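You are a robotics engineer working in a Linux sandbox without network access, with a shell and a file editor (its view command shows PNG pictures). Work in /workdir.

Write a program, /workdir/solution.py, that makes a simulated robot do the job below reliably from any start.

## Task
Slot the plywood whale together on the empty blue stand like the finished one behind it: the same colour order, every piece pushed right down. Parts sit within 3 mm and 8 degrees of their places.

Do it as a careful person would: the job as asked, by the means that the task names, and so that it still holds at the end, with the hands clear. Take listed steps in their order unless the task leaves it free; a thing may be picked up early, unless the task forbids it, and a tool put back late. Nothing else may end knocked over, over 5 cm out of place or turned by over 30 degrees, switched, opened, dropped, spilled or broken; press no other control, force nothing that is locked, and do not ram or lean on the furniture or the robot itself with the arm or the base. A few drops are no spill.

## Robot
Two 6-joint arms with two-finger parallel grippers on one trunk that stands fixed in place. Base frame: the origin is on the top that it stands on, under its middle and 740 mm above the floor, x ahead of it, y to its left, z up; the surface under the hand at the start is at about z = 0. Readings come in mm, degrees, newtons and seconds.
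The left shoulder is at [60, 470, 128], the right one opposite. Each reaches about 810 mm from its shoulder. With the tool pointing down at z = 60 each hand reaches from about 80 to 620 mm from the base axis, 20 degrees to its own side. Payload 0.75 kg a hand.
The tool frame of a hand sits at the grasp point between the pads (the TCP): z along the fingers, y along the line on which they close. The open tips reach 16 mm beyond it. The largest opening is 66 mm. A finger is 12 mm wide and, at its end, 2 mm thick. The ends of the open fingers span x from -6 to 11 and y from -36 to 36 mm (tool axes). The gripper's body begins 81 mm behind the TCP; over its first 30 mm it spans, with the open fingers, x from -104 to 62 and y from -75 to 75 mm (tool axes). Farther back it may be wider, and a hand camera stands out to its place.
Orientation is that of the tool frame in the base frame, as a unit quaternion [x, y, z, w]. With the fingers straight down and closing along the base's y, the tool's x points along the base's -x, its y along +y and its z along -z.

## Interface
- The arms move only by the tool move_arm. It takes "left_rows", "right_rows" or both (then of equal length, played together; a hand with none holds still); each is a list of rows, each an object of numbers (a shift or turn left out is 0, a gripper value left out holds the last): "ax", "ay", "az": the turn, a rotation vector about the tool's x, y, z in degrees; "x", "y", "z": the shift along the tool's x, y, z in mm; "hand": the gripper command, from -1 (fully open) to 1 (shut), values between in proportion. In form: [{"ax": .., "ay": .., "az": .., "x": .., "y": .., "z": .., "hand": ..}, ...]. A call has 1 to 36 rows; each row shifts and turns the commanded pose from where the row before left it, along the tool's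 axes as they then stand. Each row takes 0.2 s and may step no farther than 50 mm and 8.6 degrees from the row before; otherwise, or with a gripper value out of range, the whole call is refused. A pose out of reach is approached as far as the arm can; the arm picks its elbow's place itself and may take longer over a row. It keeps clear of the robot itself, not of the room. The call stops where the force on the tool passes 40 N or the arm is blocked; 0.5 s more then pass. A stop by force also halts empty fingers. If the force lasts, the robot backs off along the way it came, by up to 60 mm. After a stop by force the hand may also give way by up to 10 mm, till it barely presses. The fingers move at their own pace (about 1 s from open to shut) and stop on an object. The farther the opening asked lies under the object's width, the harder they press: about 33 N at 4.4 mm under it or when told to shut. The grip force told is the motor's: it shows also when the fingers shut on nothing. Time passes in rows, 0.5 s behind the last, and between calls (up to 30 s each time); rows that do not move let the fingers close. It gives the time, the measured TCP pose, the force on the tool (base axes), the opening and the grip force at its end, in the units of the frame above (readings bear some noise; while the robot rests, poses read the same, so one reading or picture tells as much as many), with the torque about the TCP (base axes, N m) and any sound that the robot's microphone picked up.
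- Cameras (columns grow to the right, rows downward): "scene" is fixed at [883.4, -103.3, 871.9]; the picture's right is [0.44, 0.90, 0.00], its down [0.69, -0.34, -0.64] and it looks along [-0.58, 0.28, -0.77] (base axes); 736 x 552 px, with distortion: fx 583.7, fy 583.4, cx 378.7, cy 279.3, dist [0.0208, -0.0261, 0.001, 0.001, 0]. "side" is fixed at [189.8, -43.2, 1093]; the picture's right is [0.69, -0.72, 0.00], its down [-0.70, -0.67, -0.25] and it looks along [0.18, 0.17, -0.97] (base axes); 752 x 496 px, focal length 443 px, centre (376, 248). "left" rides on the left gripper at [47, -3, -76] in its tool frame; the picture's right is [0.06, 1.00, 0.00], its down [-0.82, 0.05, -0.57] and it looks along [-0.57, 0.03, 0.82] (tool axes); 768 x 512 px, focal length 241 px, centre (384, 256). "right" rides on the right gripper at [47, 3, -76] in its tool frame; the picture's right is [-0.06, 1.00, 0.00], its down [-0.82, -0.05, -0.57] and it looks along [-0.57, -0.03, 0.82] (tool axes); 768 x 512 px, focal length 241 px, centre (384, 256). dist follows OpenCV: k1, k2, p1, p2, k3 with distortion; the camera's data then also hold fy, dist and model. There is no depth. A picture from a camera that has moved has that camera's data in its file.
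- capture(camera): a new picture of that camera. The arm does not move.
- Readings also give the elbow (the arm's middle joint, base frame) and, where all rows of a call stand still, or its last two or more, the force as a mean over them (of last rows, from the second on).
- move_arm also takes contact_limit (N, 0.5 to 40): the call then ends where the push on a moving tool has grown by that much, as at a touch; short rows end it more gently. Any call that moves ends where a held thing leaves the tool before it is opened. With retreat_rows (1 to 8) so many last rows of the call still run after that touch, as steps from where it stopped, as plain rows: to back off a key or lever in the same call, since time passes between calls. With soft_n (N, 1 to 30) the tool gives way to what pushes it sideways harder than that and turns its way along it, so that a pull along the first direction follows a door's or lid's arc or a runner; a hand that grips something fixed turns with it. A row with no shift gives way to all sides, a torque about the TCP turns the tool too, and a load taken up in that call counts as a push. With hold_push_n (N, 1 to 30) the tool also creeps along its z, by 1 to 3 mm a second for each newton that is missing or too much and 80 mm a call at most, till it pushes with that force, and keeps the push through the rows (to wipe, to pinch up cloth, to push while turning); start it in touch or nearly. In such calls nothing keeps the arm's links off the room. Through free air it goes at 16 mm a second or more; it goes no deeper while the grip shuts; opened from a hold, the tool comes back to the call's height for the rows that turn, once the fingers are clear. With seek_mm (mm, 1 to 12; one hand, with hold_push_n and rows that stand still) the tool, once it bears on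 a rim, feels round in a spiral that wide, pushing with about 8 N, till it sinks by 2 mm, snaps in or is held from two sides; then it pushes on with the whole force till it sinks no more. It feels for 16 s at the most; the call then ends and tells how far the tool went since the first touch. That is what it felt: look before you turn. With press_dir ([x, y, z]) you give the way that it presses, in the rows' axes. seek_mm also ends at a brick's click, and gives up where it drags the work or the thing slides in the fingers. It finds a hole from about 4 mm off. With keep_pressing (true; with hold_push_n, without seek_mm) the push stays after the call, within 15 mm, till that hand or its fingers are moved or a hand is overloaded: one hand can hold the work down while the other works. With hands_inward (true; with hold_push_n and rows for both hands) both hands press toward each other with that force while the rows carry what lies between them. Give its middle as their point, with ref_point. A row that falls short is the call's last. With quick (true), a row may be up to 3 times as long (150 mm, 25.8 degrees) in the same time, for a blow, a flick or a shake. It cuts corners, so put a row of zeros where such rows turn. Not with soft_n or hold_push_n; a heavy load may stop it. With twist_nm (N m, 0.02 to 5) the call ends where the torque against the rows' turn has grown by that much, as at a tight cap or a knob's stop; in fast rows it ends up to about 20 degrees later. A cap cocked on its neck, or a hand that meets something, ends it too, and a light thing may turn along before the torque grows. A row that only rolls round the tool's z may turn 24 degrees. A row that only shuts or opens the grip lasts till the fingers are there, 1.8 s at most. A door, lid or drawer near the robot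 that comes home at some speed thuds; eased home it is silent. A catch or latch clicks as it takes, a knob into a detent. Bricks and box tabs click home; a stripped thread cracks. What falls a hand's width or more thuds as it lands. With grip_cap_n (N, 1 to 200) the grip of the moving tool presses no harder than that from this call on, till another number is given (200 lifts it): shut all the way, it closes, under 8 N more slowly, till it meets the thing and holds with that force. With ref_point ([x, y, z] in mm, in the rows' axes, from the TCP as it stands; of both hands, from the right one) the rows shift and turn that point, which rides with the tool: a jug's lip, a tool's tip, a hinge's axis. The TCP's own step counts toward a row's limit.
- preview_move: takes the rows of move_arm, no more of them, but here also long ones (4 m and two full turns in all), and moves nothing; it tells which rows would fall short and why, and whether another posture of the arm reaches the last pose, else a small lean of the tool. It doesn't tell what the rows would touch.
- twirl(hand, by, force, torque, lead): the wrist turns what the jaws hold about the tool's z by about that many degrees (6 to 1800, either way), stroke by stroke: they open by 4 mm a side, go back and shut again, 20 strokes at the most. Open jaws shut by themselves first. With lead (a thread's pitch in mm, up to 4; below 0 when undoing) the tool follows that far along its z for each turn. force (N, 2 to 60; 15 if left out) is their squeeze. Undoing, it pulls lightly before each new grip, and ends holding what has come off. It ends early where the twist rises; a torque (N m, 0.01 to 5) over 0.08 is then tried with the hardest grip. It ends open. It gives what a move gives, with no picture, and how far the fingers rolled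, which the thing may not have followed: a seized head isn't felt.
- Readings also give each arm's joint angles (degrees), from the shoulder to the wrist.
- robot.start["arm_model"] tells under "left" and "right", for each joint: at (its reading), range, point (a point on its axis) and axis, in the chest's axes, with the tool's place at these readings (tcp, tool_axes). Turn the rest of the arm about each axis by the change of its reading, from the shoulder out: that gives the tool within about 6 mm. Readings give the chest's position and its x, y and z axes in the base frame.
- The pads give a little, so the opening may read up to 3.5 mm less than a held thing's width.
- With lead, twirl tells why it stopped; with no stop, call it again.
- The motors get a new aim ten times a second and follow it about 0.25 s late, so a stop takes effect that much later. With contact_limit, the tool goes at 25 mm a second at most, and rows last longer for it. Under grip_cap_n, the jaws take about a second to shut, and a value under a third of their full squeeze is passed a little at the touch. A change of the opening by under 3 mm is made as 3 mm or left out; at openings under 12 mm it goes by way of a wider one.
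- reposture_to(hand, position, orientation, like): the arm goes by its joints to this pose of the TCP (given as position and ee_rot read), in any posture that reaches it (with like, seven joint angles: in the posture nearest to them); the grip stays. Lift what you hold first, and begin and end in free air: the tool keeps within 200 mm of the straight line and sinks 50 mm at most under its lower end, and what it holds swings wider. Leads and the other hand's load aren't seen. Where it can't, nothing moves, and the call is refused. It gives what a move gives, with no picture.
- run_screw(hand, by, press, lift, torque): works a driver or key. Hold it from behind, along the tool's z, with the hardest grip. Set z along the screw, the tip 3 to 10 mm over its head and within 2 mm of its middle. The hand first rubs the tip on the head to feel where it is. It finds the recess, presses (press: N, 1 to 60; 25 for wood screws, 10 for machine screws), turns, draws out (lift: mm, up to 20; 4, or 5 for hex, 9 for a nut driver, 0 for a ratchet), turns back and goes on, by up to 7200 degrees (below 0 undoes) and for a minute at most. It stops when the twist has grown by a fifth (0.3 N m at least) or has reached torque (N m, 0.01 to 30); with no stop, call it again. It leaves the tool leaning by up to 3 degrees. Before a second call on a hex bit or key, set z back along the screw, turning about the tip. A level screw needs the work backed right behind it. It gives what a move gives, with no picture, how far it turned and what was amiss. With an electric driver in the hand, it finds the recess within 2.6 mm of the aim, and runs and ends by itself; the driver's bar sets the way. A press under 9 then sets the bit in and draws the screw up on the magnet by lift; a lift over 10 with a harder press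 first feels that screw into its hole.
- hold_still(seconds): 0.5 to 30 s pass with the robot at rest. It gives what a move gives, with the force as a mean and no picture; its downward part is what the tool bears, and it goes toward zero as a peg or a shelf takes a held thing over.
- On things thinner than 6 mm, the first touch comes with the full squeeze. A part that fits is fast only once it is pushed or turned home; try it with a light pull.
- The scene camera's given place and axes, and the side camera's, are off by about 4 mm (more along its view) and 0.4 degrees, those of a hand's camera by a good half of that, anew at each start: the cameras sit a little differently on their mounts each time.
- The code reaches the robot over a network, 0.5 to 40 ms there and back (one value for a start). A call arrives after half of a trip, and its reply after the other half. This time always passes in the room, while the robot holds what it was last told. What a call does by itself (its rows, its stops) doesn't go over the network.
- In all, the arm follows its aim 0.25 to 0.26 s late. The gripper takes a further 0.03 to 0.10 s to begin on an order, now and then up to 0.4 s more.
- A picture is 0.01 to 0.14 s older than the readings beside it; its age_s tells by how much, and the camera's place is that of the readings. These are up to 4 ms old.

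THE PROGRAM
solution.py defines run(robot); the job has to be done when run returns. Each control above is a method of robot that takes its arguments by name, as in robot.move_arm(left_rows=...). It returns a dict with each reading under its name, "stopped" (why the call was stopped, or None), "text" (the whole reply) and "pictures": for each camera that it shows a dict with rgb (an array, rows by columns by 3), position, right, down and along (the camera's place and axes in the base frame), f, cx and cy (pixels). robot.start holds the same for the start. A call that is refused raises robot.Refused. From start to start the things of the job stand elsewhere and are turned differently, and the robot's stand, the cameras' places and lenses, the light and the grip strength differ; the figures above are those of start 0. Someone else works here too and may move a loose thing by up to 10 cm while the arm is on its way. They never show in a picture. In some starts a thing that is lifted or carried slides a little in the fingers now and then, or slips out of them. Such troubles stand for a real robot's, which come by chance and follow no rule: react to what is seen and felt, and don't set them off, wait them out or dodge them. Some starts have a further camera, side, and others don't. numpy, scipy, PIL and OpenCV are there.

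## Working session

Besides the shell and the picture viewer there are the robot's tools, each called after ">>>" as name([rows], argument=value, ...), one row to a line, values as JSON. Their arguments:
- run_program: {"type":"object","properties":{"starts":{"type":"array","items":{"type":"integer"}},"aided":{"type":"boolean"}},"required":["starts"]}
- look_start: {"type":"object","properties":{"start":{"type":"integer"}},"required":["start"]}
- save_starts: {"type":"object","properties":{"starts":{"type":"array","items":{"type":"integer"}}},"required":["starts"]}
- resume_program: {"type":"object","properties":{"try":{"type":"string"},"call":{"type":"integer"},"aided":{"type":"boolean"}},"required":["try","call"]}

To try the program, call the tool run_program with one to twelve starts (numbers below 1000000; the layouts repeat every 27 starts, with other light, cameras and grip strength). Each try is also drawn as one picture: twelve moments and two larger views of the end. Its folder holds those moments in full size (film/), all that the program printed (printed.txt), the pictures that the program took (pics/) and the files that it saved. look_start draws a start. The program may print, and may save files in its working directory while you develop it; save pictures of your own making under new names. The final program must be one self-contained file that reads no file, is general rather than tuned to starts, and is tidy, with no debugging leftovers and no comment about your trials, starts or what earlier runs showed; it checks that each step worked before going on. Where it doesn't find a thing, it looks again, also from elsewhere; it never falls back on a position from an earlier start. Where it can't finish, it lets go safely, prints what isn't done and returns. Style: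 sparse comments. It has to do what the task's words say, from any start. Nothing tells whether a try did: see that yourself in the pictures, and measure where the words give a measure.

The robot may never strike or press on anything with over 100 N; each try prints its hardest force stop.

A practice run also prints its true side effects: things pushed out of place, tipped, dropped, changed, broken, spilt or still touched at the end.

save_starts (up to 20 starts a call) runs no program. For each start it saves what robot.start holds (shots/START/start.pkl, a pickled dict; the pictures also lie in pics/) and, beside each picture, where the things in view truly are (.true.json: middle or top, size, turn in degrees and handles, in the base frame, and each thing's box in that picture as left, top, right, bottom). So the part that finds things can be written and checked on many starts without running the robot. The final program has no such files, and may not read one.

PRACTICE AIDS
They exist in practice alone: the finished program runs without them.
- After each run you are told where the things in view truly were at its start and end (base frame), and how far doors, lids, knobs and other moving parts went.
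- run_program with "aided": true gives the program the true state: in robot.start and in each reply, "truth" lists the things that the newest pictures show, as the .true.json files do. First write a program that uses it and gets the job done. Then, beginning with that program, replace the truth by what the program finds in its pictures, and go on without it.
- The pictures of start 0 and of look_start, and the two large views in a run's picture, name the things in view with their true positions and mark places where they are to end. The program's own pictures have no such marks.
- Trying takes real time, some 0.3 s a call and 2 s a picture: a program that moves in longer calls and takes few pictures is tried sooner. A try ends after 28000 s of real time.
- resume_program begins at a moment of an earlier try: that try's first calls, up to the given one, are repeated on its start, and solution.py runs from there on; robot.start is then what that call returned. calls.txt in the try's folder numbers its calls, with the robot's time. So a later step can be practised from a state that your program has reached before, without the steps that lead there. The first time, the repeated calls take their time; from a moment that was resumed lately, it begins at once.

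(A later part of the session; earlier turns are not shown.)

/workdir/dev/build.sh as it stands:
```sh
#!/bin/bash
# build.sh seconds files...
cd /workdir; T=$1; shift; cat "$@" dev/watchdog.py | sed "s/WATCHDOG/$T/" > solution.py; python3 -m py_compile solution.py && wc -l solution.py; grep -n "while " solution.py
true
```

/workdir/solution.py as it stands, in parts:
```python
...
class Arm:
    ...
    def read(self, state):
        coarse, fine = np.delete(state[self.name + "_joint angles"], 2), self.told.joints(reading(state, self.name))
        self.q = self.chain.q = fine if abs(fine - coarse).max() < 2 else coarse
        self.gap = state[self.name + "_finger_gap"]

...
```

```bash
cd /workdir; cat src/g_*.py src/h_*.py
```

```text
# ---------------------------------------------------------------- moving and looking

PARKED = np.array([5, -35, 115, 0, 80, 0.0])
EFFORT = np.array([1, 1, 1, 0.5, 0.5, 0.35])
UNKNOWN_HEIGHT, WALLS = 155.0, (-200.0, 600.0)
# how far a thing may lie from where it is believed to be (mm and degrees, along and about its axes)
ON_TABLE = np.array([1, 1, 0, 0, 0, 0.4])
IN_GROOVE = np.array([1.0, 0.3, 0.2, 1.0, 0.7, 0.6])
IN_HAND = np.array([1.5, 0.2, 1.5, 0.6, 3.0, 0.6])
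BY_EDGES = np.array([2, 0.5, 1.5, 2, 6, 3])
IN_SLOT = np.array([0.3, 0.3, 2.0, 0.8, 0.8, 1.0])
IN_STAND = np.array([0.3, 0.2, 0.2, 1.0, 0.15, 0.2])
FALLEN = np.array([4, 4, 4, 8, 5, 8])
FLAT = np.array([3, 0.3, 3, 0.5, 4, 0.5])


class Cell:
    """The arms, the cameras, and the things whose places are known."""

    def __init__(self, robot):
        self.robot, self.belief, self.rng = robot, Belief(), np.random.default_rng(0)
        self.arms = [Arm(name, robot, self.belief) for name in ("left", "right")]
        self.arms[1].other, self.arms[0].other = self.arms
        self.fixtures = fixtures([arm.told for arm in self.arms])
        self.keep_out = [(*arm.told.parent.pose[:2, 3], 45, 116) for arm in self.arms]
        self.balance = {name: table_balance(picture["rgb"]) for name, picture in robot.start["pictures"].items()}
        self.fixed = [Thing(name, pose=camera_pose(robot.start["pictures"][name])) for name in ("scene", "side") if name in self.balance]
        for camera in self.fixed:
            self.belief.loosen(camera, (4, 4, 7, 0.4, 0.4, 0.4))
        self.holders, self.scene, self.walls, self.lost_at = [], [], WALLS, None

    def missing(self, things):
        return [t for t in things if t not in self.scene]

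    def holder(self, thing):
        return next((arm for arm in self.arms if thing.rides_on(arm.hand)), None)

    def group(self, *roots):
        return [t for t in self.scene if any(t.rides_on(root) for root in roots)]

    def roots(self):
        return [t for t in self.scene if t.parent is None]

    def room(self, arm=None, but=None, balls=(), floor=None):
        """What is in an arm's way; without an arm, what is in the way of both."""
        things = [t for t in self.scene if t is not but and self.holder(t) is None]
        balls = [self.fixtures, self.keep_out, *balls] + ([] if arm is None else [arm.other.balls()])
        if floor is None:
            floor = UNKNOWN_HEIGHT if self.missing(self.holders) else 0.0
        return Room(things, np.vstack(balls), floor, self.walls)

    def table_top(self):
        """The outline of the things that stand on the table, within which there is surely table."""
        corners = [apply(t.world(), t.shape.in_space(t.shape.poly)) for t in self.roots()] + [self.fixtures[self.fixtures[:, 2] < 10, :3]]
        return cv2.convexHull(np.vstack(corners)[:, :2].astype(np.float32))

    def go_to_any(self, arm, postures, margin=22):
        """Travels through free air to the first posture that has a way; parks the other arm if it is empty and hinders."""
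        if arm.load is not None and arm.load.meshed():
            raise Stuck(f"the {arm.load.name} is still in its slot")
        for _ in range(2):
            rooms = [self.room(arm)] + ([self.room(arm, floor=0)] if self.missing(self.holders) else [])
            for q in postures[:4]:
                if joint_room(q) > -3 and rooms[0].clearance(*arm.chain.balls(q, arm.bulk())) > 1:
                    way = find_way(arm.chain, arm.bulk(), rooms, arm.q, q, margin, self.rng)
                    if way is not None:
                        return arm.travel(way)
            if postures[0] is not PARKED and arm.other.load is None:
                self.park(arm.other)
            margin *= 0.6
        raise Stuck(f"no way for the {arm.name} arm")

    def go(self, arm, q, margin=22):
        self.go_to_any(arm, [q], margin)

    def gaps(self, arm, postures):
        return self.room(arm, floor=0).clearance(*arm.chain.balls(np.nan_to_num(postures), arm.bulk()))

    def make_room(self, arm, postures):
        """Parks the other arm if it is near this one at any of the postures."""
        other = arm.other.balls()
        for q in postures:
            own = arm.balls(np.nan_to_num(q))
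            if (cdist(own[:, :3], other[:, :3]) - own[:, 3:] - other[:, 3]).min() < 50:
                return self.park(arm.other)

    def park(self, arm):
        if abs(arm.q - PARKED).max() > 5:
            self.go(arm, PARKED)

    def capture(self, camera):
        try:
            picture = self.robot.capture(camera=camera.name)["pictures"][camera.name]
        except self.robot.Refused as refusal:
            raise Stuck(str(refusal)) from refusal
        balls = np.vstack([self.fixtures] + [arm.balls(hand=hand_balls(arm.gap)) for arm in self.arms])
        return View(picture, camera, balls, self.balance[camera.name])

    def match(self, views, subjects):
        coarse = [view for view in views if subjects and self.belief.spread(view.camera)[3:].max() > 0.8]
        return Fit(self.belief, views, self.group(*subjects), self.scene, coarse)

    def slack(self, thing):
        """How loosely a thing lies once it is found anew, and about which frame."""
        arm = self.holder(thing)
        if arm is not None:
            return IN_HAND if arm.gap < 2 * PLY else BY_EDGES, inv(thing.pose) @ shift(*PAD)
        return (FALLEN, shift(*thing.shape.middle)) if thing.shape.upright else (4 * ON_TABLE, np.eye(4))

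    def shifted(self, views, thing):
        """The pose nearby, on the table or between the fingers, at which the thing covers its colours better, if any."""
        group, middle = self.group(thing), apply(thing.world(), thing.shape.middle)
        if self.holder(thing) is None:
            plane, reach, degrees, pitch = shift(*middle[:2]), (125, 125), 45, 4
        else:
            plane, reach, degrees, pitch = frame(middle, thing.world()[:3, :3]) @ turn("x", 90), (50, 50), 75, 2
        hunt = Hunt(views, [t for t in self.scene if t not in group])
        score, move = hunt.sweep(group, plane, reach, degrees, pitch)
        better = score > max(hunt.sweep(group, plane, (0, 0), 0, pitch)[0] + 0.12, 0.2)
        return [thing.pose @ inv(thing.world()) @ move @ thing.world()] if better else []

    def try_poses(self, views, thing, poses, flip, others=()):
        """Fits from each pose, with flip also upside down. Gives the best support, the belief before and after, and the fit."""
        before, results, captive = self.belief.remember(), [], thing.parent is not None and thing.meshed()
        for pose in poses + [pose @ thing.shape.upside_down for pose in poses if flip]:
            self.belief.put(thing, thing.parent, pose, np.zeros(6))
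            self.belief.loosen(thing, *self.slack(thing))
            start, fit = self.belief.remember(), self.match(views, [*others, thing])
            share, count = fit.support(*self.group(thing))
            results.append((share * (count > 25 and (thing.meshed() or not captive)), start, self.belief.remember(), fit))
            self.belief.recall(before)
        return max(results, key=lambda result: result[0])

    def look(self, cameras, *subjects):
        """Corrects the belief by new pictures. What doesn't lie on its edges is sought nearby; what is gone is forgotten."""
        views = [self.capture(camera) for camera in cameras]
        before = self.belief.remember()
        fit = self.match(views, subjects)
        for subject in subjects:
            share, count = fit.support(*self.group(subject))
            flip = subject.tumbled and self.holder(subject) is not None
            if count < 25 or share > (0.88 if flip else 0.72):
                continue
            after, others = self.belief.remember(), [s for s in subjects if s is not subject and s in self.scene]
            self.belief.recall(before)
            self.match(views, others)
            elsewhere = self.shifted(views, subject)
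            self.belief.recall(before)
            anew, *outcome = self.try_poses(views, subject, elsewhere + [subject.pose], flip, others)
            if anew > max(share + 0.12, 0.55):
                before, after, fit = outcome
            self.belief.recall(after)
            if max(share, anew) < 0.55 and self.holder(subject) is None and self.gone(views, subject):
                self.forget(subject)
                self.belief.recall(before)
                fit = self.match(views, others)
        return views, fit

    def gone(self, views, thing):
        """Whether the pictures show the bare table in the thing's place."""
        bare = np.concatenate([view.showing(thing, self.scene, "table") for view in views])
        return len(bare) > 12 and bare.mean() > 0.5

    def forget(self, thing):
        self.scene, self.lost_at = [t for t in self.scene if not t.rides_on(thing)], thing.world()[:2, 3]
        thing.losses += 1

    def blind_eye(self, arm, pose, balls=()):
        """What the arm's camera would see at this pose, past its open fingers and other balls."""
        hand = hand_balls(WIDE).copy()
        hand[:, :3] = apply(pose @ inv(arm.camera.pose), hand[:, :3])
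        return Eye(self.robot.start["pictures"][arm.name], Thing("eye", pose=pose), np.vstack([hand, *balls]))

    def free_viewpoints(self, arm, points, distances):
        q, cameras = viewpoints(arm, points, self.rng, 1500, distances, (30, 85))
        free = np.flatnonzero(self.room(arm).clearance(*arm.chain.balls(q[:250], hand_balls(WIDE))) > 45)[:80]
        return q[free], cameras[free]


# ---------------------------------------------------------------- finding the things

class Part(Thing):
    """A part of the whale. It has seats on its host, and gates: the spans of height over them in which it may catch."""

    def __init__(self, name, shape, colour, host, pinches, across):
        super().__init__(name, shape=shape, colour=colour)
        self.host, self.pinches, self.seats, self.gates, self.feet = host, pinches, [], [], np.zeros((1, 3))
        self.rims, self.edges = rim_grasps(shape), [grasp for place in across for grasp in edge_grasps(*place)]
        self.setbacks = []

    def assign(self, slot, depth):
        self.seats = [in_slot(slot, depth) @ turn("z", flip) for flip in (0, 180)]
        entry = max(slot[2:]) - slot[1] + depth
        self.gates = [(entry, entry - 7), (depth, min(slot[2:]) - slot[1] - 8)]
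        self.feet = np.array([(0, 0, 0), (0, 0, depth)])

    @property
    def entry(self):
        return self.gates[0][0]

    def wariness(self, arm, grasp):
        """A cost for grasps like those with which a step has failed."""
        return sum(4 / (1 + (to_vec(inv(failed.frame) @ grasp.frame) ** 2).sum() / 15 ** 2) for hand, failed in self.setbacks if hand is arm)

    def nearest_seat(self):
        return max(self.seats, key=lambda seat: (self.host.world() @ seat)[:3, 0] @ self.world()[:3, 0])

    def offset(self):
        return to_vec(inv(self.host.world() @ self.nearest_seat()) @ self.world())

    def meshed(self):
        return bool(self.seats) and (abs(self.offset()) < [12, 12, self.entry + 3, 20, 20, 20]).all()

    def caught(self):
        """Whether it is deep enough in its slot to stand by itself."""
        return self.meshed() and self.offset()[2] < self.gates[-1][1] + 3

    def seated(self):
        return self.parent is self.host and (abs(self.offset() + [0, 0, 2.4, 0, 0, 0]) < [2.5, 2.5, 4.6, 6, 6, 6]).all()


class Table(Cell):
    """Finds the kit and reads the finished model."""
    SPOTS = np.mgrid[-250:551:80, -480:481:80, 40:41].reshape(3, -1).T

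    def __init__(self, robot):
        super().__init__(robot)
        self.stand, self.model = Thing("stand", shape=STAND, colour="blue"), Thing("model", shape=STAND, colour="blue")
        self.rail = Thing("rail", shape=RAIL, colour="wood")
        self.blocks = [Thing("block", shape=BLOCK, colour="wood") for _ in range(2)]
        self.body = Part("body", BODY, "teal", self.stand, body_grasps(), [((a + b) / 2, 26, b - a) for a, b in TABS])
        self.body.gates, self.body.feet = [(TAB_DEPTH, TAB_DEPTH - 8)], np.array([(sum(tab) / 2, 0, 0) for tab in TABS])
        self.belief.put(self.body, self.rail, IN_RAIL, IN_GROOVE)
        self.spout = Part("spout", PIECES[0], "white", self.body, piece_grasps(PIECES[0]), [(0, 12, 30), (0, 28, 30)])
        self.tail = Part("tail", PIECES[-1], "teal", self.body, piece_grasps(PIECES[-1]), [(0, 10, 34), (0, 22, 34)])
        self.ribs = [Part(colour + " rib", shape, colour, self.body, piece_grasps(shape), [(0, z * height, width) for z in (0.36, 0.5)])
                     for shape, (colour, (width, height)) in zip(PIECES[1:], RIB_SIZES.items())]
        self.spout.assign(SLOTS[0], DEPTHS[0])
        self.tail.assign(SLOTS[-1], DEPTHS[-1])
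        self.parts = [self.body, *self.ribs, self.spout, self.tail]
        back = Thing("model's body", self.model, ON_STAND, BODY, "teal")
        self.model_parts = [back] + [Thing("model's piece", back, in_slot(slot, depth), shape, colour) for slot, depth, shape, colour
                                     in zip(SLOTS, DEPTHS, PIECES, ["white"] + ["rib"] * 6 + ["teal"])]
        self.holders, self.colour_votes = [self.stand, self.rail, *self.blocks, self.model], np.zeros((6, 6))
        for thing in self.holders + self.parts:
            self.belief.span(thing)

    def riders(self, root):
        """What would go along with a holder; a block's pieces are sought one by one."""
        return [] if root in self.blocks else [t for t in self.parts + self.model_parts if t.rides_on(root)]

    def accept(self, view, group, parent, pose, give):
        """Takes the first of the group to be at this pose if the picture's edges bear that out."""
        before, scene, thing = self.belief.remember(), self.scene, group[0]
        self.belief.put(thing, parent, pose, give)
        self.scene = scene + group
        if thing in self.blocks:
            for part in self.missing(self.parts[1:]):
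                self.find_part(view, part, self.free_grooves(thing))
            group = self.group(thing)
        share, count = Fit(self.belief, [view], group, self.scene).support(*group)
        if share < 0.6 or count < 12 or (group == [thing] and thing in self.blocks and self.missing(self.parts[1:])):
            self.belief.recall(before)
            self.scene = scene
        return thing in self.scene

    def find_holder(self, view, root):
        hunt, group, root.pose = Hunt([view], self.scene), [root] + self.riders(root), shift(150, 0)
        for sweep in (((470, 600), 180 if len(group) > 1 else 90, 7), ((16, 16), 8, 2)):
            score, move = hunt.sweep(group, root.pose, *sweep)
            root.pose = move @ root.pose
        if score > (0.7 if group == [self.stand] else 0.3) and self.accept(view, group, None, root.pose, 7 * ON_TABLE):
            if root is self.model:
                self.walls = WALLS if root.pose[0, 3] > 200 else (WALLS[0], np.inf)
            if group == [self.stand]:
                self.body.seats = []

    def free_grooves(self, *blocks):
        """Places for a piece; also just beyond a block's end, as the block may be placed a groove off."""
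        places = []
        for block in (block for block in blocks if block in self.scene):
            taken = np.array([t.pose[0, 3] for t in self.scene if t.parent is block])
            places += [(block, shift(x) @ ACROSS_BLOCK) for x in GROOVE_PITCH * np.arange(-2.5, 3)
                       if (abs(abs(taken - x) / GROOVE_PITCH - 2) < 1.5).all()]
        return places

    def centre(self, block):
        """Moves a block under its pieces."""
        pieces = [t for t in self.scene if t.parent is block]
        x = max((piece.pose[0, 3] for piece in pieces), key=abs)
        over = GROOVE_PITCH * round((x - np.clip(x, -LAST_GROOVE, LAST_GROOVE)) / GROOVE_PITCH)
        block.pose = block.pose @ shift(over)
        for piece in pieces:
            piece.pose = shift(-over) @ piece.pose

    def find_part(self, view, part, places):
        hunt, options = Hunt([view], self.scene), []
        for parent, pose in places:
            if parent in self.scene:
                ghost = Thing("ghost", parent, pose, part.shape, part.colour)
                options.append((hunt.sweep([ghost], ghost.world(), (9, 9), 0, 3)[0], parent, pose))
        for score, parent, pose in sorted(options, key=lambda option: -option[0])[:2]:
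            if score > 0.15 and self.accept(view, [part], parent, pose, IN_GROOVE * [3, 3, 1, 1, 1, 2]):
                if parent in self.blocks:
                    self.centre(parent)
                return

    def find_fallen(self, views, part):
        """Seeks a part that may lie anywhere. Gives the spots that want another look."""
        def shows(view, spot):
            px, clear = view.project(spot)
            return clear and sample(view.like(part.colour, 3), px) > 0.3

        spots = Hunt(views, self.scene).patches(part, (200, 0) if self.lost_at is None else self.lost_at)[:2]
        for spot in spots:
            witnesses = [view for view in views if shows(view, spot)][-4:]
            if views[-1] not in witnesses or len(witnesses) < 2 + (len(views) < 6):
                continue
            poses = Hunt(witnesses, self.scene).tumble(part, spot)
            part.parent, part.tumbled, self.scene = None, True, self.scene + [part]
            share, _, fitted, _ = self.try_poses(witnesses, part, poses[:4], True)
            if share > 0.6:
                self.belief.recall(fitted)
                self.let_lie(part)
                return []
            self.scene = self.scene[:-1]
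        return list(spots[:1])

    def let_lie(self, part):
        """A part that is nearly flat on the table is quite flat on it."""
        middle, about = apply(part.pose, part.shape.middle), shift(*part.shape.middle)
        if apply(part.pose, part.shape.in_space(part.shape.poly))[:, 2].max() < 2 * PLY:
            flat = turn("z", heading(part.pose)) @ turn("x", 90 * np.sign(part.pose[2, 1]))
            self.belief.put(part, None, shift(*middle[:2], PLY / 2) @ flat @ inv(about), FLAT, about)
        else:
            self.belief.loosen(part, FALLEN / 3, about)

    def read_colours(self, view):
        ribs = self.model_parts[2:8]
        for votes, rib in zip(self.colour_votes, ribs):
            like = np.array([view.showing(rib, self.scene, colour) for colour in RIB_SIZES])
            votes += like.sum(1) / (like.shape[1] + 4)
        slots, colours = linear_sum_assignment(-self.colour_votes)
        rivals = self.colour_votes.copy()
        rivals[slots, colours] = 0
        if (self.colour_votes[slots, colours] - rivals.max(1)).min() > 0.2:
            for slot, colour in zip(slots, colours):
                self.ribs[colour].assign(SLOTS[slot + 1], DEPTHS[colour + 1])
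                ribs[slot].colour = self.ribs[colour].colour

    def read_slots(self, view):
        """The stand's longer slot takes the tab under the head."""
        spots = [[(x + dx, dy, STAND_TOP) for dx in (-2, 0, 2) for dy in (-1, 0, 1)] for x in (-70, 70, -52, 52, -88, 88)]
        points = apply(self.stand.world(), spots)
        px, clear = view.project(points)
        if clear.all() and np.isinf(view.first_hits(points.reshape(-1, 3), [t for t in self.scene if t is not self.stand])).all():
            light = sample(view.rgb, px).mean((1, 2))
            one, other, *middles = light[:4] / light[[4, 5, 4, 5]]
            if max(*middles, min(one, other)) < 0.7 and max(one, other) > 0.85:
                self.body.seats = [turn("z", 0 if one < other else 180) @ ON_STAND]

    def identify(self, view):
        for root in self.missing(self.holders):
            self.find_holder(view, root)
        for part in self.missing(self.parts):
            if part.losses and view.camera in self.fixed:
                continue
            places = [(self.rail, IN_RAIL @ turn("z", flip)) for flip in (0, 180)] if part is self.body else self.free_grooves(*self.blocks)
            self.find_part(view, part, places + [(part.host, seat) for seat in part.seats[:1]])
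        if self.model in self.scene and not self.ribs[0].seats:
            self.read_colours(view)
        if self.stand in self.scene and not self.body.seats:
            self.read_slots(view)

    def questions(self, *parts):
        """Spots at which there is still something to find out about the holders and these parts."""
        near = self.SPOTS if self.lost_at is None else self.SPOTS[np.linalg.norm(self.SPOTS[:, :2] - self.lost_at, axis=1) < 220]
        if self.missing(self.holders):
            return near
        spots = []
        if self.missing(parts):
            spots += [apply(block.world() @ groove, (0, 0, 50)) for block, groove in self.free_grooves(*self.blocks)]
            spots += list(near[::1 if self.lost_at is not None else 11])
        if not self.ribs[0].seats:
            spots += [apply(self.model.world(), (0, 0, 100))]
        if not self.body.seats:
            spots += [apply(self.stand.world(), (x, 0, STAND_TOP)) for x in (-88, 88)]
        return np.array(spots)

    def survey(self, *parts, first=()):
        """Looks, from one place after another, till all is found and read."""
        cameras, views, clues = [*first, *self.fixed], [], []
        for _ in range(12):
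            if not cameras:
                cameras = [self.next_view(np.array(clues) if clues and len(views) % 4 else self.questions(*parts), views)]
            camera = cameras.pop(0)
            views += self.look([camera], *self.roots())[0]
            self.identify(views[-1])
            views[-1].camera = Thing("earlier", pose=camera.world())
            if not self.missing(self.holders) and (self.lost_at is not None or len(views) > 5):
                clues = [spot for part in self.missing(parts) for spot in self.find_fallen(views, part)]
            views[-1].maps = {}
            if not self.missing(self.holders + self.parts):
                self.lost_at = None
            if not len(self.questions(*parts)):
                return
        missing, self.lost_at = ", ".join(t.name for t in self.missing([*self.holders, *parts])), None
        raise NotNow("can't find the " + missing if missing else "can't read the model's colours or the stand's slots")

    def find_kit(self):
        """Seeks all afresh, since on an earlier try one thing may have been taken for another."""
        first = [arm.camera for arm in self.arms] if self.scene else []
        self.scene = []
        self.survey(*self.parts, first=first)

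    def next_view(self, spots, earlier):
        """Brings a free hand to where it sees the spots that were seen least."""
        def near(eye):
            clear = eye.project(spots)[1] & (len(spots) > 2 or eye.first_hits(spots, self.scene).min(0, initial=1) > 0.97)
            return clear * np.minimum(350 / np.linalg.norm(spots - eye.camera.pose[:3, 3], axis=1), 1) ** 2

        need, options = np.prod([1 - 0.8 * near(view) for view in earlier], axis=0), []
        for arm in self.arms:
            eye = self.blind_eye(arm, np.eye(4))
            for q, eye.camera.pose in zip(*self.free_viewpoints(arm, spots, (230, 450))):
                fresh = min([np.linalg.norm(view.camera.pose[:3, 3] - eye.camera.pose[:3, 3]) for view in earlier] + [250]) / 250
                options.append((fresh * (need @ near(eye)) / need.sum() / (1 + np.linalg.norm((q - arm.q) * EFFORT) / 300), arm, q))
        options = [option for option in options if option[1].load is None]
        if not options:
            raise Stuck("no place to look from")
        _, arm, q = max(options, key=lambda option: option[0])
        arm.open_to(WIDE)
        self.go(arm, q, 40)
        return arm.camera

    def calibrate(self, arm):
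        """Looks at the things from the postures in which the hand's true place is least known."""
        def doubt(q):
            arm.chain.q = q
            spread = self.belief.spread(arm.hand, self.stand)
            arm.chain.q = arm.q
            return np.log(spread ** 2 @ [1, 1, 1, 4, 4, 4]) - np.linalg.norm((q - arm.q) * EFFORT) / 200

        block = min(self.blocks, key=lambda b: np.linalg.norm(b.pose[:3, 3] - arm.chain.parent.pose[:3, 3]))
        arm.open_to(WIDE)
        for target in (self.stand, block, self.body, block, self.stand):
            postures = self.free_viewpoints(arm, apply(target.world(), target.shape.middle), (210, 300))[0]
            if len(postures):
                self.go_to_any(arm, sorted(postures, key=doubt, reverse=True), 40)
                self.look([arm.camera], *self.roots())
                if len(self.questions()):
                    self.survey()
```

```bash
cd /workdir; cat src/i_*.py; cat dev/mk.sh; cat dev/main.py
```

```text
# ---------------------------------------------------------------- the job

Step = namedtuple("Step", "arm grasp place seat")
LET_GO = 14.0
ASIDE = [(0, 0), (0, 0), (1.2, 0.9), (-1.2, -0.9), (1.2, -0.9), (-1.2, 0.9)]


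def attempt(step, *arguments):
    """Runs a step; tells and gives what kept it from working."""
    try:
        step(*arguments)
    except Stuck as trouble:
        print(trouble)
        return trouble
    return None


class Job(Table):
    """Builds the whale: one hand holds a part while the other's camera watches it go in."""

    def plan(self, part):
        """The next step on the cheapest way of the part to a seat, if there is one."""
        room, here, holder = self.room(but=part), part.world(), self.holder(part)
        holds = list(itertools.product(self.arms, part.pinches))
        if holder is None:
            grasps = part.pinches + (part.rims + part.edges if part.parent is None else [])
            starts = [(pick_strain(arm, here, g, room), arm, g) for arm, g in itertools.product(self.arms, grasps)]
        else:
            starts = [(0, holder, Grasp(-4, inv(part.pose), PLY if holder.gap < 2 * PLY else holder.gap))]
            holds += [starts[0][1:]] if holder.gap < 2 * PLY else []
        ends = []
        for (arm, g), seat in itertools.product(holds, part.seats):
            T = part.host.world() @ seat @ g.frame
            cost = strain(arm, [T, T @ BACK_OFF, shift(z=part.entry + 22) @ T], LET_GO, room, 2 if g.price >= 0 else -1)
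            if np.isfinite(cost):
                ends.append((cost + g.price, arm, g, seat))
        for cost, arm, last, seat in cheapest(ends, 2):
            ends += [(cost + 25 + g.price, arm.other, g, None) for g in part.pinches + part.rims if crowding(g, last) < 5]
        starts, ends = ([(cost + part.wariness(*rest[:2]), *rest) for cost, *rest in cheapest(options, None)] for options in (starts, ends))
        routes = [(first + last + 8 * (a is not b), a, g, b, h, seat) for first, a, g in starts
                  for last, b, h, seat in ends if a is not b or (g is h and seat is not None)]
        routes = [(cost + (0 if a is b else crowding(g, h)), a, g, b, h, seat) for cost, a, g, b, h, seat in cheapest(routes, 1500)]
        for _, a, g, b, h, seat in cheapest(routes, 200):
            if a is b:
                return Step(a, g, None, seat)
            place = meeting_place(a, g, b, h, room, self.rng)
            if place is not None:
                return Step(a, g, None, seat) if holder is None else Step(b, h, place, seat)
        return None

    def watch(self, arm, part, poses):
        """Brings the free arm to where its camera best sees the part at these poses."""
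        holder = arm.other
        postures = np.nan_to_num(holder.chain.joints(np.array(poses) @ inv(part.pose)))
        foot = np.mean([T[:3, 3] for T in poses], axis=0) + [0, 0, 15]
        q, cameras = viewpoints(arm, foot, self.rng, 4000, (150, 320), (15, 65))
        rays = foot - cameras[:, :3, 3]
        cost = (np.linalg.norm(rays, axis=1) / 100 - 2.5 * abs(unit(rays) @ poses[0][:3, 1])
                + np.linalg.norm((q - arm.q) * EFFORT, axis=1) / 150)
        room, order = self.room(arm, balls=map(holder.balls, postures)), np.argsort(cost)
        order = order[room.clearance(*arm.chain.balls(q[order], hand_balls(WIDE)), far=30) > 24][:25]
        if not len(order):
            raise Stuck(f"no view of the {part.name}")
        others = [t for t in self.scene if t is not part]
        for k, (T, posture) in itertools.product(order, zip(poses, postures)):
            eye = self.blind_eye(arm, cameras[k], [self.fixtures, holder.balls(posture, hand_balls(PLY))])
            ghost = Thing("ghost", pose=T, shape=part.shape)
            own, _, across, _ = eye.outline(ghost, others + [ghost])
            J = eye.slopes(ghost, own, across)[1]
            cov = np.linalg.inv(J.T @ J / 4 + np.diag(1 / np.square([4, 1, 4, 1, 5, 1])))
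            cost[k] += 5 * np.sqrt(cov.diagonal() @ [1, 0, 1, 0, 1, 0]) / len(poses)
        arm.open_to(WIDE)
        self.go_to_any(arm, q[order[np.argsort(cost[order])]])

    def confirm(self, cameras, thing, *subjects):
        """Looks, and gives up the step unless the thing, and a held subject, show about where they were."""
        loads = [arm.load for arm in self.arms if arm.load is not None]
        limits = [(each, each.world(), mm, degrees) for each, mm, degrees in [(thing, 14, 8), *((load, 40, 25) for load in loads)]]
        for load in loads:
            self.belief.loosen(load, *self.slack(load))
        fit = self.look(cameras, *subjects)[1]
        for each, before, mm, degrees in limits:
            move = to_vec(inv(before) @ each.world())
            if each not in self.scene or np.linalg.norm(move[:3]) > mm or np.linalg.norm(move[3:]) > degrees:
                raise Stuck(f"the {each.name} has moved")
        for each in [thing, *loads]:
            share, count = fit.support(*self.group(each))
            if share < 0.3 and count > 25:
                if each not in loads:
                    self.forget(each)
                raise Stuck(f"the {each.name} isn't where it was")

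    def take(self, arm, part, grasp):
        """From just in front of the part: moves in and shuts."""
        arm.line(part.world() @ grasp.frame @ shift(z=-16))
        arm.settle(part.world() @ grasp.frame @ shift(z=-16), PAD, 2.5 if grasp.width == PLY else 1.5)
        arm.line(part.world() @ grasp.frame, 4, free=grasp.width == PLY)
        arm.settle(part.world() @ grasp.frame, PAD, 1.5 if grasp.width == PLY else 4, 2)
        miss = to_vec(inv(arm.pose() @ shift(*PAD)) @ part.world() @ grasp.frame @ shift(*PAD))
        arm.grip(0)
        if not -4 < arm.gap - grasp.width < 2.5:
            arm.grip(opening(grasp.width))
            raise Stuck(f"the {part.name} isn't in the fingers")
        pad = grasp.frame @ shift(*PAD)
        pose = shift(*PAD) @ from_vec(miss * [1, 0, 1, 0, 1, 0]) @ inv(pad)
        self.belief.put(part, arm.hand, pose, IN_HAND if grasp.width == PLY else BY_EDGES, pad)
        arm.load = part

    def pick(self, arm, part, grasp):
        source, T = part.parent, part.world() @ grasp.frame
        arm.open_to(WIDE)
        over, *others = arm.chain.joints(np.array([shift(z=70) @ T @ BACK_OFF, T @ BACK_OFF, T, shift(z=90) @ T]))
        self.make_room(arm, [over, *others])
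        if joint_room(over) > 0 and self.room().clearance(*arm.chain.balls(over, arm.bulk())) > 15:
            self.go(arm, over)
        self.confirm([arm.camera, self.fixed[0]], part, *self.roots())
        arm.open_to(opening(grasp.width))
        self.go(arm, arm.chain.joints(part.world() @ grasp.frame @ BACK_OFF))
        self.confirm([arm.camera], part, *self.roots())
        self.take(arm, part, grasp)
        if source is not part.host:
            for holder in self.holders:
                self.belief.loosen(holder, ON_TABLE * (source in (holder, None)))
            arm.line(shift(z=22) @ arm.pose(), 5, free=False)
            for _ in range(3):
                arm.line(shift(z=34) @ arm.pose(), 12)
                if self.gaps(arm, [arm.q])[0] > 3:
                    break

    def drag(self, part):
        """Slides a fallen part under the fingertips to where it can be grasped. One that stands on edge topples."""
        room, here, table = self.room(but=part), part.world(), self.table_top()
        if abs(here[2, 1]) > 0.7:
            solid = part.shape.in_space(part.shape.inner_points(2, 5), -PLY / 2 * np.sign(here[2, 1]))
            spot = apply(here, solid[np.linalg.norm(solid - part.shape.middle, axis=1).argmin()])
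        else:
            spot = max(apply(here, part.shape.in_space(part.shape.rim)), key=lambda point: point[2]) - [0, 0, 2]
        centres, ways = part.shape.balls(here)[:, :3], []
        rooms = [Room([t], self.fixtures, -50, self.walls) for t in self.scene if t is not part]
        for angle, length in itertools.product(range(0, 360, 20), (35, 60, 90, 130)):
            way = apply(turn("z", angle), (length, 0, 0))
            swept = np.array([centres, centres * [1, 1, 0] + [0, 0, PLY / 2]])[:, None] + np.linspace(0, way, 10)[:, None]
            gaps = np.vstack([each.clearance(swept, np.array([PLY / 2])) for each in rooms])
            if (gaps.min(1) > np.minimum(gaps[:, 0], 8) - 2).all() and cv2.pointPolygonTest(table, (spot + way)[:2].tolist(), True) > 10:
                cost = min(pick_strain(arm, shift(*way) @ here, g, room) for arm in self.arms for g in part.edges if g.price == 8)
                ways.append((min(cost, 30) + length / 40 - gaps[:, -1].min() / 10, way))
        for _, way in cheapest(ways, 12):
            hands = []
            for arm, azimuth, tilt, roll in itertools.product(self.arms, range(0, 360, 30), (15, 32, 48), range(0, 360, 90)):
                T = shift(*spot) @ turn("z", azimuth) @ turn("y", 180 - tilt) @ turn("z", roll) @ shift(-5.5, 0, -16)
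                poses = [shift(*way * share) @ T @ move for share in np.linspace(0, 1, 5) for move in (np.eye(4), BACK_OFF)]
                hands.append((strain(arm, poses, 0, room, 2) + tilt / 10, arm, T))
            cost, arm, T = min(hands, key=lambda option: option[0])
            if np.isfinite(cost):
                arm.open_to(0)
                self.go(arm, arm.chain.joints(T @ BACK_OFF))
                arm.line(T @ shift(z=-10))
                arm.line(shift(z=-3) @ T, 4, free=False)
                arm.line(shift(*way - [0, 0, 3]) @ T, 5, free=False)
                part.pose = shift(*way) @ here
                arm.line(arm.pose() @ BACK_OFF)
                return self.forget(part)
        raise NotNow(f"the {part.name} is out of reach")

    def hand_over(self, part, taker, grasp, place):
        giver = taker.other
        self.park(taker)
        self.go(giver, giver.chain.joints(place @ inv(part.pose)))
        self.watch(taker, part, [part.world()])
        self.confirm([taker.camera], part, part)
        taker.open_to(opening(grasp.width))
        self.go(taker, taker.chain.joints(part.world() @ grasp.frame @ BACK_OFF), 15)
        self.confirm([taker.camera], part, part)
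        self.take(taker, part, grasp)
        giver.load = None
        giver.grip(opening(giver.gap))
        giver.line(giver.pose() @ BACK_OFF, 8)

    def insert(self, arm, part, seat):
        def above(height):
            return part.host.world() @ shift(z=height) @ seat

        def hand(height, aside=(0, 0)):
            return above(height) @ shift(*aside) @ inv(part.pose)

        def push(height, aside=(0, 0)):
            """Lowers the part by short steps as long as it follows, and looks how high it then is."""
            start = max(part.offset()[2], height)
            for z in np.linspace(start, height, int((start - height) / 13) + 2)[1:]:
                arm.line(hand(z, aside), 3, free=False)
                if part.offset()[2] > z + 4:
                    break
            self.touched(part)
            self.confirm([watcher.camera], self.stand, self.stand, part)
            return part.offset()[2]

        def pass_gate(top, bottom, tries):
            arm.line(hand(top + 5), 5, top == part.entry and not tries)
            self.confirm([watcher.camera, arm.camera], self.stand, self.stand, part)
            arm.settle(hand(top + 2.5, ASIDE[tries]), apply(part.pose, part.feet), 0.7 if part is self.body else 1.3, 6 if top == part.entry else 3)
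            return push(bottom, ASIDE[tries]) < bottom + 3

        watcher = arm.other
        if not part.meshed():
            self.go(arm, arm.chain.joints(hand(part.entry + 22)))
        self.watch(watcher, part, [above(part.entry + 10), above(0)])
        self.confirm([watcher.camera, arm.camera], self.stand, self.stand, part)
        part.tumbled = False
        for top, bottom in part.gates:
            if part.offset()[2] > bottom + 3 and not any(pass_gate(top, bottom, k) for k in range(len(ASIDE))):
                raise Stuck(f"the {part.name} doesn't go in")
        for beyond, enough in ((4, 1.2), (8, 2.2), (11, 2.2)):
            if push(-beyond) < enough:
                break
        self.leave_in_slot(arm)
        self.look([watcher.camera, arm.camera], self.stand)

    def touched(self, part):
        self.belief.loosen(self.stand, ON_TABLE * 0.7)
        if part is not self.body:
            self.belief.loosen(self.body, IN_STAND)

    def leave_in_slot(self, arm):
        part, height = arm.load, arm.load.offset()[2]
        arm.relax()
        self.belief.put(part, part.host, shift(z=height if height > 2.2 else 0) @ part.nearest_seat(), IN_SLOT)
        self.touched(part)
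        arm.load = None
        arm.grip(LET_GO)
        arm.line(arm.pose() @ BACK_OFF, 8)

    def check_load(self, arm):
        part, arm.load = arm.load, None
        if part.parent is arm.hand:
            arm.grip(0)
            if arm.gap > EMPTY:
                arm.load = part
            else:
                self.forget(part)
                part.parent = None

    def withdraw(self, arm):
        """Gets a hand out into free air. A part that sticks in the whale is left there."""
        part, start = arm.load, arm.pose()
        if part is not None and part.meshed():
            if not part.caught():
                arm.line(shift(z=11) @ start, 3, free=False)
                if arm.pose()[2, 3] > start[2, 3] + 6:
                    return arm.line(shift(z=part.entry + 20 - part.offset()[2]) @ arm.pose(), free=False)
                arm.line(start, 3, free=False)
            self.leave_in_slot(arm)
        else:
            goal = start @ BACK_OFF if part is None else shift(z=30) @ start
            now, then = self.gaps(arm, [arm.q, arm.chain.joints(goal)])
            if now < (12 if self.lost_at is None else 60) and then > now - 1:
                if part is None:
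                    arm.open_to(max(arm.gap, LET_GO))
                arm.line(goal, free=False)
            lowest = (arm.balls() @ [0, 0, 1, -1]).min()
            if self.lost_at is not None and lowest < UNKNOWN_HEIGHT:
                goal = shift(z=min(UNKNOWN_HEIGHT - lowest, 90)) @ arm.pose()
                now, then = self.gaps(arm, [arm.q, arm.chain.joints(goal)])
                if then > min(now, 20) - 1:
                    arm.line(goal, free=False)

    def recover(self):
        for step, loaded in ((self.check_load, True), (self.withdraw, False), (self.withdraw, True),
                             (self.park, False), (self.park, True), (self.park, False)):
            for arm in self.arms:
                if (arm.load is not None) == loaded:
                    attempt(step, arm)

    def set_down(self, arm):
        """Lays the arm's load on a free spot of the table."""
        part, table = arm.load, self.table_top()
        room, things = self.room(arm, floor=0), self.room(arm, floor=-100)
        for lean, x, y, yaw in self.rng.uniform((-70, 0, -450, -180), (70, 450, 450, 180), (4000, 4)):
            T = on_table(x, y, yaw) @ turn("x", lean) @ turn("y", 4 * yaw) @ shift(*-part.shape.middle)
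            T[2, 3] += PLY - apply(T, part.shape.in_space(part.shape.poly))[:, 2].min()
            T, balls = T @ inv(part.pose), part.shape.balls(T)
            if (cv2.pointPolygonTest(table, (x, y), True) > 30 and things.clearance(balls[:, :3], balls[:, 3]) > 40
                    and np.isfinite(strain(arm, [T, T @ BACK_OFF, shift(z=150) @ T], opening(arm.gap), room, 4))):
                self.go(arm, arm.chain.joints(shift(z=150) @ T))
                arm.line(T, 8, free=False)
                self.forget(part)
                arm.load = part.parent = None
                arm.grip(opening(arm.gap))
                return arm.line(arm.pose() @ BACK_OFF)
        raise Stuck(f"no place to put the {part.name} down")

    def advance(self, part):
        """Takes the next step with the part, from wherever it is."""
        if len(self.questions(part)):
            return self.survey(part)
        step, holder = self.plan(part), self.holder(part)
        if step is None and part.parent is None:
            return self.drag(part)
        if step is None:
            raise (NotNow if holder is None else Stuck)(f"the {part.name} is out of reach")
        try:
            if holder is None:
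                self.pick(step.arm, part, step.grasp)
            elif holder is step.arm:
                self.insert(holder, part, step.seat)
            else:
                self.hand_over(part, step.arm, step.grasp, step.place)
        except Stuck:
            part.setbacks.append(step[:2])
            raise

    def fit(self, part):
        """Takes one step after another, whatever became of the last, till the part is seated."""
        for _ in range(20):
            if part in self.scene and part.seated():
                return
            trouble = attempt(self.advance, part)
            if trouble is not None:
                self.recover()
            if isinstance(trouble, NotNow):
                break
        for arm in self.arms:
            if arm.load is not None:
                self.set_down(arm)

    def inspect(self):
        """Measures anew, from both hands, how each part sits."""
        for arm in self.arms:
            postures, cameras = self.free_viewpoints(arm, apply(self.stand.world(), (0, 0, 90)), (220, 300))
            if len(postures):
                arm.open_to(WIDE)
                self.go_to_any(arm, postures[np.argsort(cameras[:, 2, 3] + 0.3 * np.linalg.norm((postures - arm.q) * EFFORT, axis=1))], 30)
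        for part in self.parts:
            if part.parent is part.host:
                self.belief.loosen(part, IN_STAND if part is self.body else IN_SLOT)
        self.look([arm.camera for arm in self.arms], self.stand)

    def insist(self, step, *arguments):
        for _ in range(2):
            if attempt(step, *arguments) is None:
                return
            self.recover()
        step(*arguments)

    def build(self):
        for arm in self.arms:
            attempt(arm.rise_if_stretched)
            self.insist(self.park, arm)
        self.insist(self.find_kit)
        for arm in self.arms:
            self.insist(self.calibrate, arm)
        for _ in range(3):
            for part in [self.body, *self.ribs[::-1], self.spout, self.tail]:
                if self.missing(self.holders):
                    self.insist(self.survey)
                if part is self.body or self.body.seated():
                    self.fit(part)
            self.insist(self.inspect)
            if not self.undone():
                return

    def undone(self):
        return [part.name for part in self.parts if not (part in self.scene and part.seated())]


def run(robot):
    job = Job(robot)
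    if attempt(job.build) is not None:
        job.recover()
    for arm in job.arms:
        if arm.load is not None:
            attempt(job.set_down, arm)
        attempt(job.park, arm)
    print("Not in place: " + ", ".join(job.undone()) if job.undone() else "The whale is finished.")
#!/bin/bash
cd /workdir; dev/build.sh ${1:-3000} src/[a-i]_*.py dev/trace.py dev/main.py


_plain, _Job = run, Job
class Job(_Job):
    def __init__(s, robot):
        super().__init__(robot); STATE['job'] = s
def run(robot):
    install()
    try: _plain(Recorder(robot))
    except Exception: log(traceback.format_exc()); print(traceback.format_exc())
    finish(STATE['job'])
```

```bash
cd /workdir; python3 - <<'E'
p='src/a_geom.py'
s=open(p).read()
doc='''"""Slots the plywood whale together on the empty stand, in the colour order of the finished one.

The kit's outlines are fitted to the pictures, which tells where the things are and also how far the arms
and cameras are off their readings. One hand carries a part while the other's camera watches it go in.
Lengths are in mm and angles in degrees.
"""
'''
if not s.startswith('"""'): open(p,'w').write(doc+s)
E
cat src/[a-i]_*.py > solution.py; python3 -m pyflakes solution.py 2>&1 | head; python3 -c "import ast;ast.parse(open('solution.py').read())"; cat dev/mock.py | head -60; for n in 0 13; do timeout 300 python3 dev/mock.py $n --blind | tail -3; done
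```

```text
python3.13: No module named pyflakes
# kinematic dry run with still pictures; --blind: things come from the truth and looks do nothing
import sys,pickle,os,time
sys.path.insert(0,'/workdir/dev'); import tab
os.chdir('/workdir'); exec(open('solution.py').read())
class Mock:
    class Refused(Exception): pass
    def __init__(s,n):
        s.start=pickle.load(open(f'shots/{n}/start.pkl','rb')); s.truth=list(tab.truth(n).values()); s.r=dict(s.start); s.calls=0; s.rows=0; s.pics=0; s.r['stopped']=None; s.r['text']=''
    def move_arm(s,**k):
        s.r=dict(s.r); s.calls+=1
        for h in ('left','right'):
            T=frame(s.r[h+'_position'],Rotation.from_quat(s.r[h+'_ee_rot']).as_matrix()); rows=k.get(h+'_rows') or []; assert len(rows)<=36
            for r in rows:
                v=np.array([r.get(a,0) for a in ('x','y','z','ax','ay','az')],float); assert np.linalg.norm(v[:3])<=50 and np.linalg.norm(v[3:])<=8.6,v
                T=T@from_vec(v); s.rows+=1
                if 'hand' in r: s.r[h+'_finger_gap']=max(33*(1-r['hand']),4.5)
            s.r[h+'_position']=T[:3,3]; s.r[h+'_ee_rot']=Rotation.from_matrix(T[:3,:3]).as_quat(); s.r[h+"_joint angles"]=np.insert(Chain(np.array([60,470 if h=="left" else -470,128.])).joints(T),2,0)
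        return s.r
    def reposture_to(s,hand,position,orientation,like):
        s.r=dict(s.r); s.r[hand+'_position']=position; s.r[hand+'_ee_rot']=orientation; s.r[hand+'_joint angles']=like; return s.r
    def hold_still(s,seconds): return s.r
    def capture(s,camera): s.pics+=1; return {'pictures':{camera:s.start['pictures'][camera]}}
def from_truth(job,*a,**k):
    if job.scene: return
    B=job.belief; blocks=list(job.blocks)
    for t in m.truth:
        n=t['name']; P=on_table(*t['centre'][:2],t['yaw'])
        x=job.stand if 'stand' in n else job.rail if 'rail' in n else blocks.pop() if 'block' in n else job.model if 'model' in n else None
        if x: B.put(x,None,P,ON_TABLE*2); job.scene+=[x]+(job.model_parts if x is job.model else [])
    body=next(t for t in m.truth if 'body' in t['name'])
    if job.rail not in job.scene: B.put(job.rail,None,on_table(*body['centre'][:2],body['yaw'])@shift(-16),ON_TABLE); job.scene.append(job.rail)
    if job.model not in job.scene: B.put(job.model,None,on_table(0,-230,90) if job.stand.pose[0,3]>200 else on_table(440,0,90),ON_TABLE); job.scene+=[job.model]+job.model_parts
    print('mock missing',[x.name for x in job.missing(job.holders)],len(m.truth))
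    for t in m.truth:
        n=t['name']; P=on_table(*t['centre'][:2],t['yaw'])
        part=next((p for p in job.parts if p.name.split()[0] in n and ('rib' in n)==('rib' in p.name)),None)
        if part is None: continue
        P=P@(shift(-16,0,8) if part is job.body else turn('z',-90)@shift(z=8))
        h=min([job.rail]+job.blocks,key=lambda x:np.linalg.norm(x.pose[:2,3]-P[:2,3]))
        B.put(part,h,inv(h.pose)@P,IN_GROOVE); job.scene.append(part)
    job.body.seats=[ON_STAND]
    if '--jitter' in sys.argv:
        rng=np.random.default_rng(int(sys.argv[-1])*100+int(sys.argv[1]))
        for h in [job.stand,rng.choice([job.rail]+job.blocks)]:
            for _ in range(300):
                old=h.pose; h.pose=shift(*unit(rng.normal(size=2))*rng.uniform(70,100))@old@turn('z',rng.normal(0,5))
                pts=np.vstack([apply(t.world(),t.shape.in_space(t.shape.rim[::8])) for t in job.group(h)]+([apply(h.pose@ON_STAND,BODY.in_space(BODY.rim[::8]))] if h is job.stand else []))
                if Room([t for t in job.scene if not t.rides_on(h)],job.fixtures,-50,(-120,470)).clearance(pts,np.array([1.]))>15: break
                h.pose=old
            print(h.name,old[:2,3].round(),h.pose[:2,3].round(),end=' ')
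    for k,r in enumerate(job.ribs): r.assign(SLOTS[k+1],DEPTHS[k+1])
if '--blind' in sys.argv:
    class F:
        marks=[]; surprise=0
        def support(s,*a,**k): return 1.0,100
    def look(s,cams,*a): m.pics+=len(cams); return [],F()
    Job.look=look; Job.survey=from_truth; Arm.SAG=Arm.SAG*0; Arm.FRICTION=Arm.FRICTION*0; Arm.FRICTION_BY_LOAD=Arm.FRICTION_BY_LOAD*0
m=Mock(int(sys.argv[1])); os.makedirs('/tmp/m'+sys.argv[1],exist_ok=True); os.chdir('/tmp/m'+sys.argv[1]); open('log.txt','w'); t=time.time(); run(m); print('calls',m.calls,'rows',m.rows,'pics',m.pics,'time',time.time()-t)
mock missing [] 14
The whale is finished.
calls 234 rows 2663 pics 137 time 22.85834527015686
mock missing [] 14
The whale is finished.
calls 260 rows 2937 pics 141 time 27.563098907470703
```

```bash
cd /workdir; grep -n "while" solution.py; grep -n "open(\|import " solution.py; cp solution.py dev/sol_v9_plain.py
```

```text
4:and cameras are off their readings. One hand carries a part while the other's camera watches it go in.
1588:    """Builds the whale: one hand holds a part while the other's camera watches it go in."""
7:import functools
8:import itertools
9:from collections import namedtuple
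11:import cv2
12:import numpy as np
13:from scipy import ndimage
14:from scipy.optimize import linear_sum_assignment
15:from scipy.spatial.distance import cdist
16:from scipy.spatial.transform import Rotation
```

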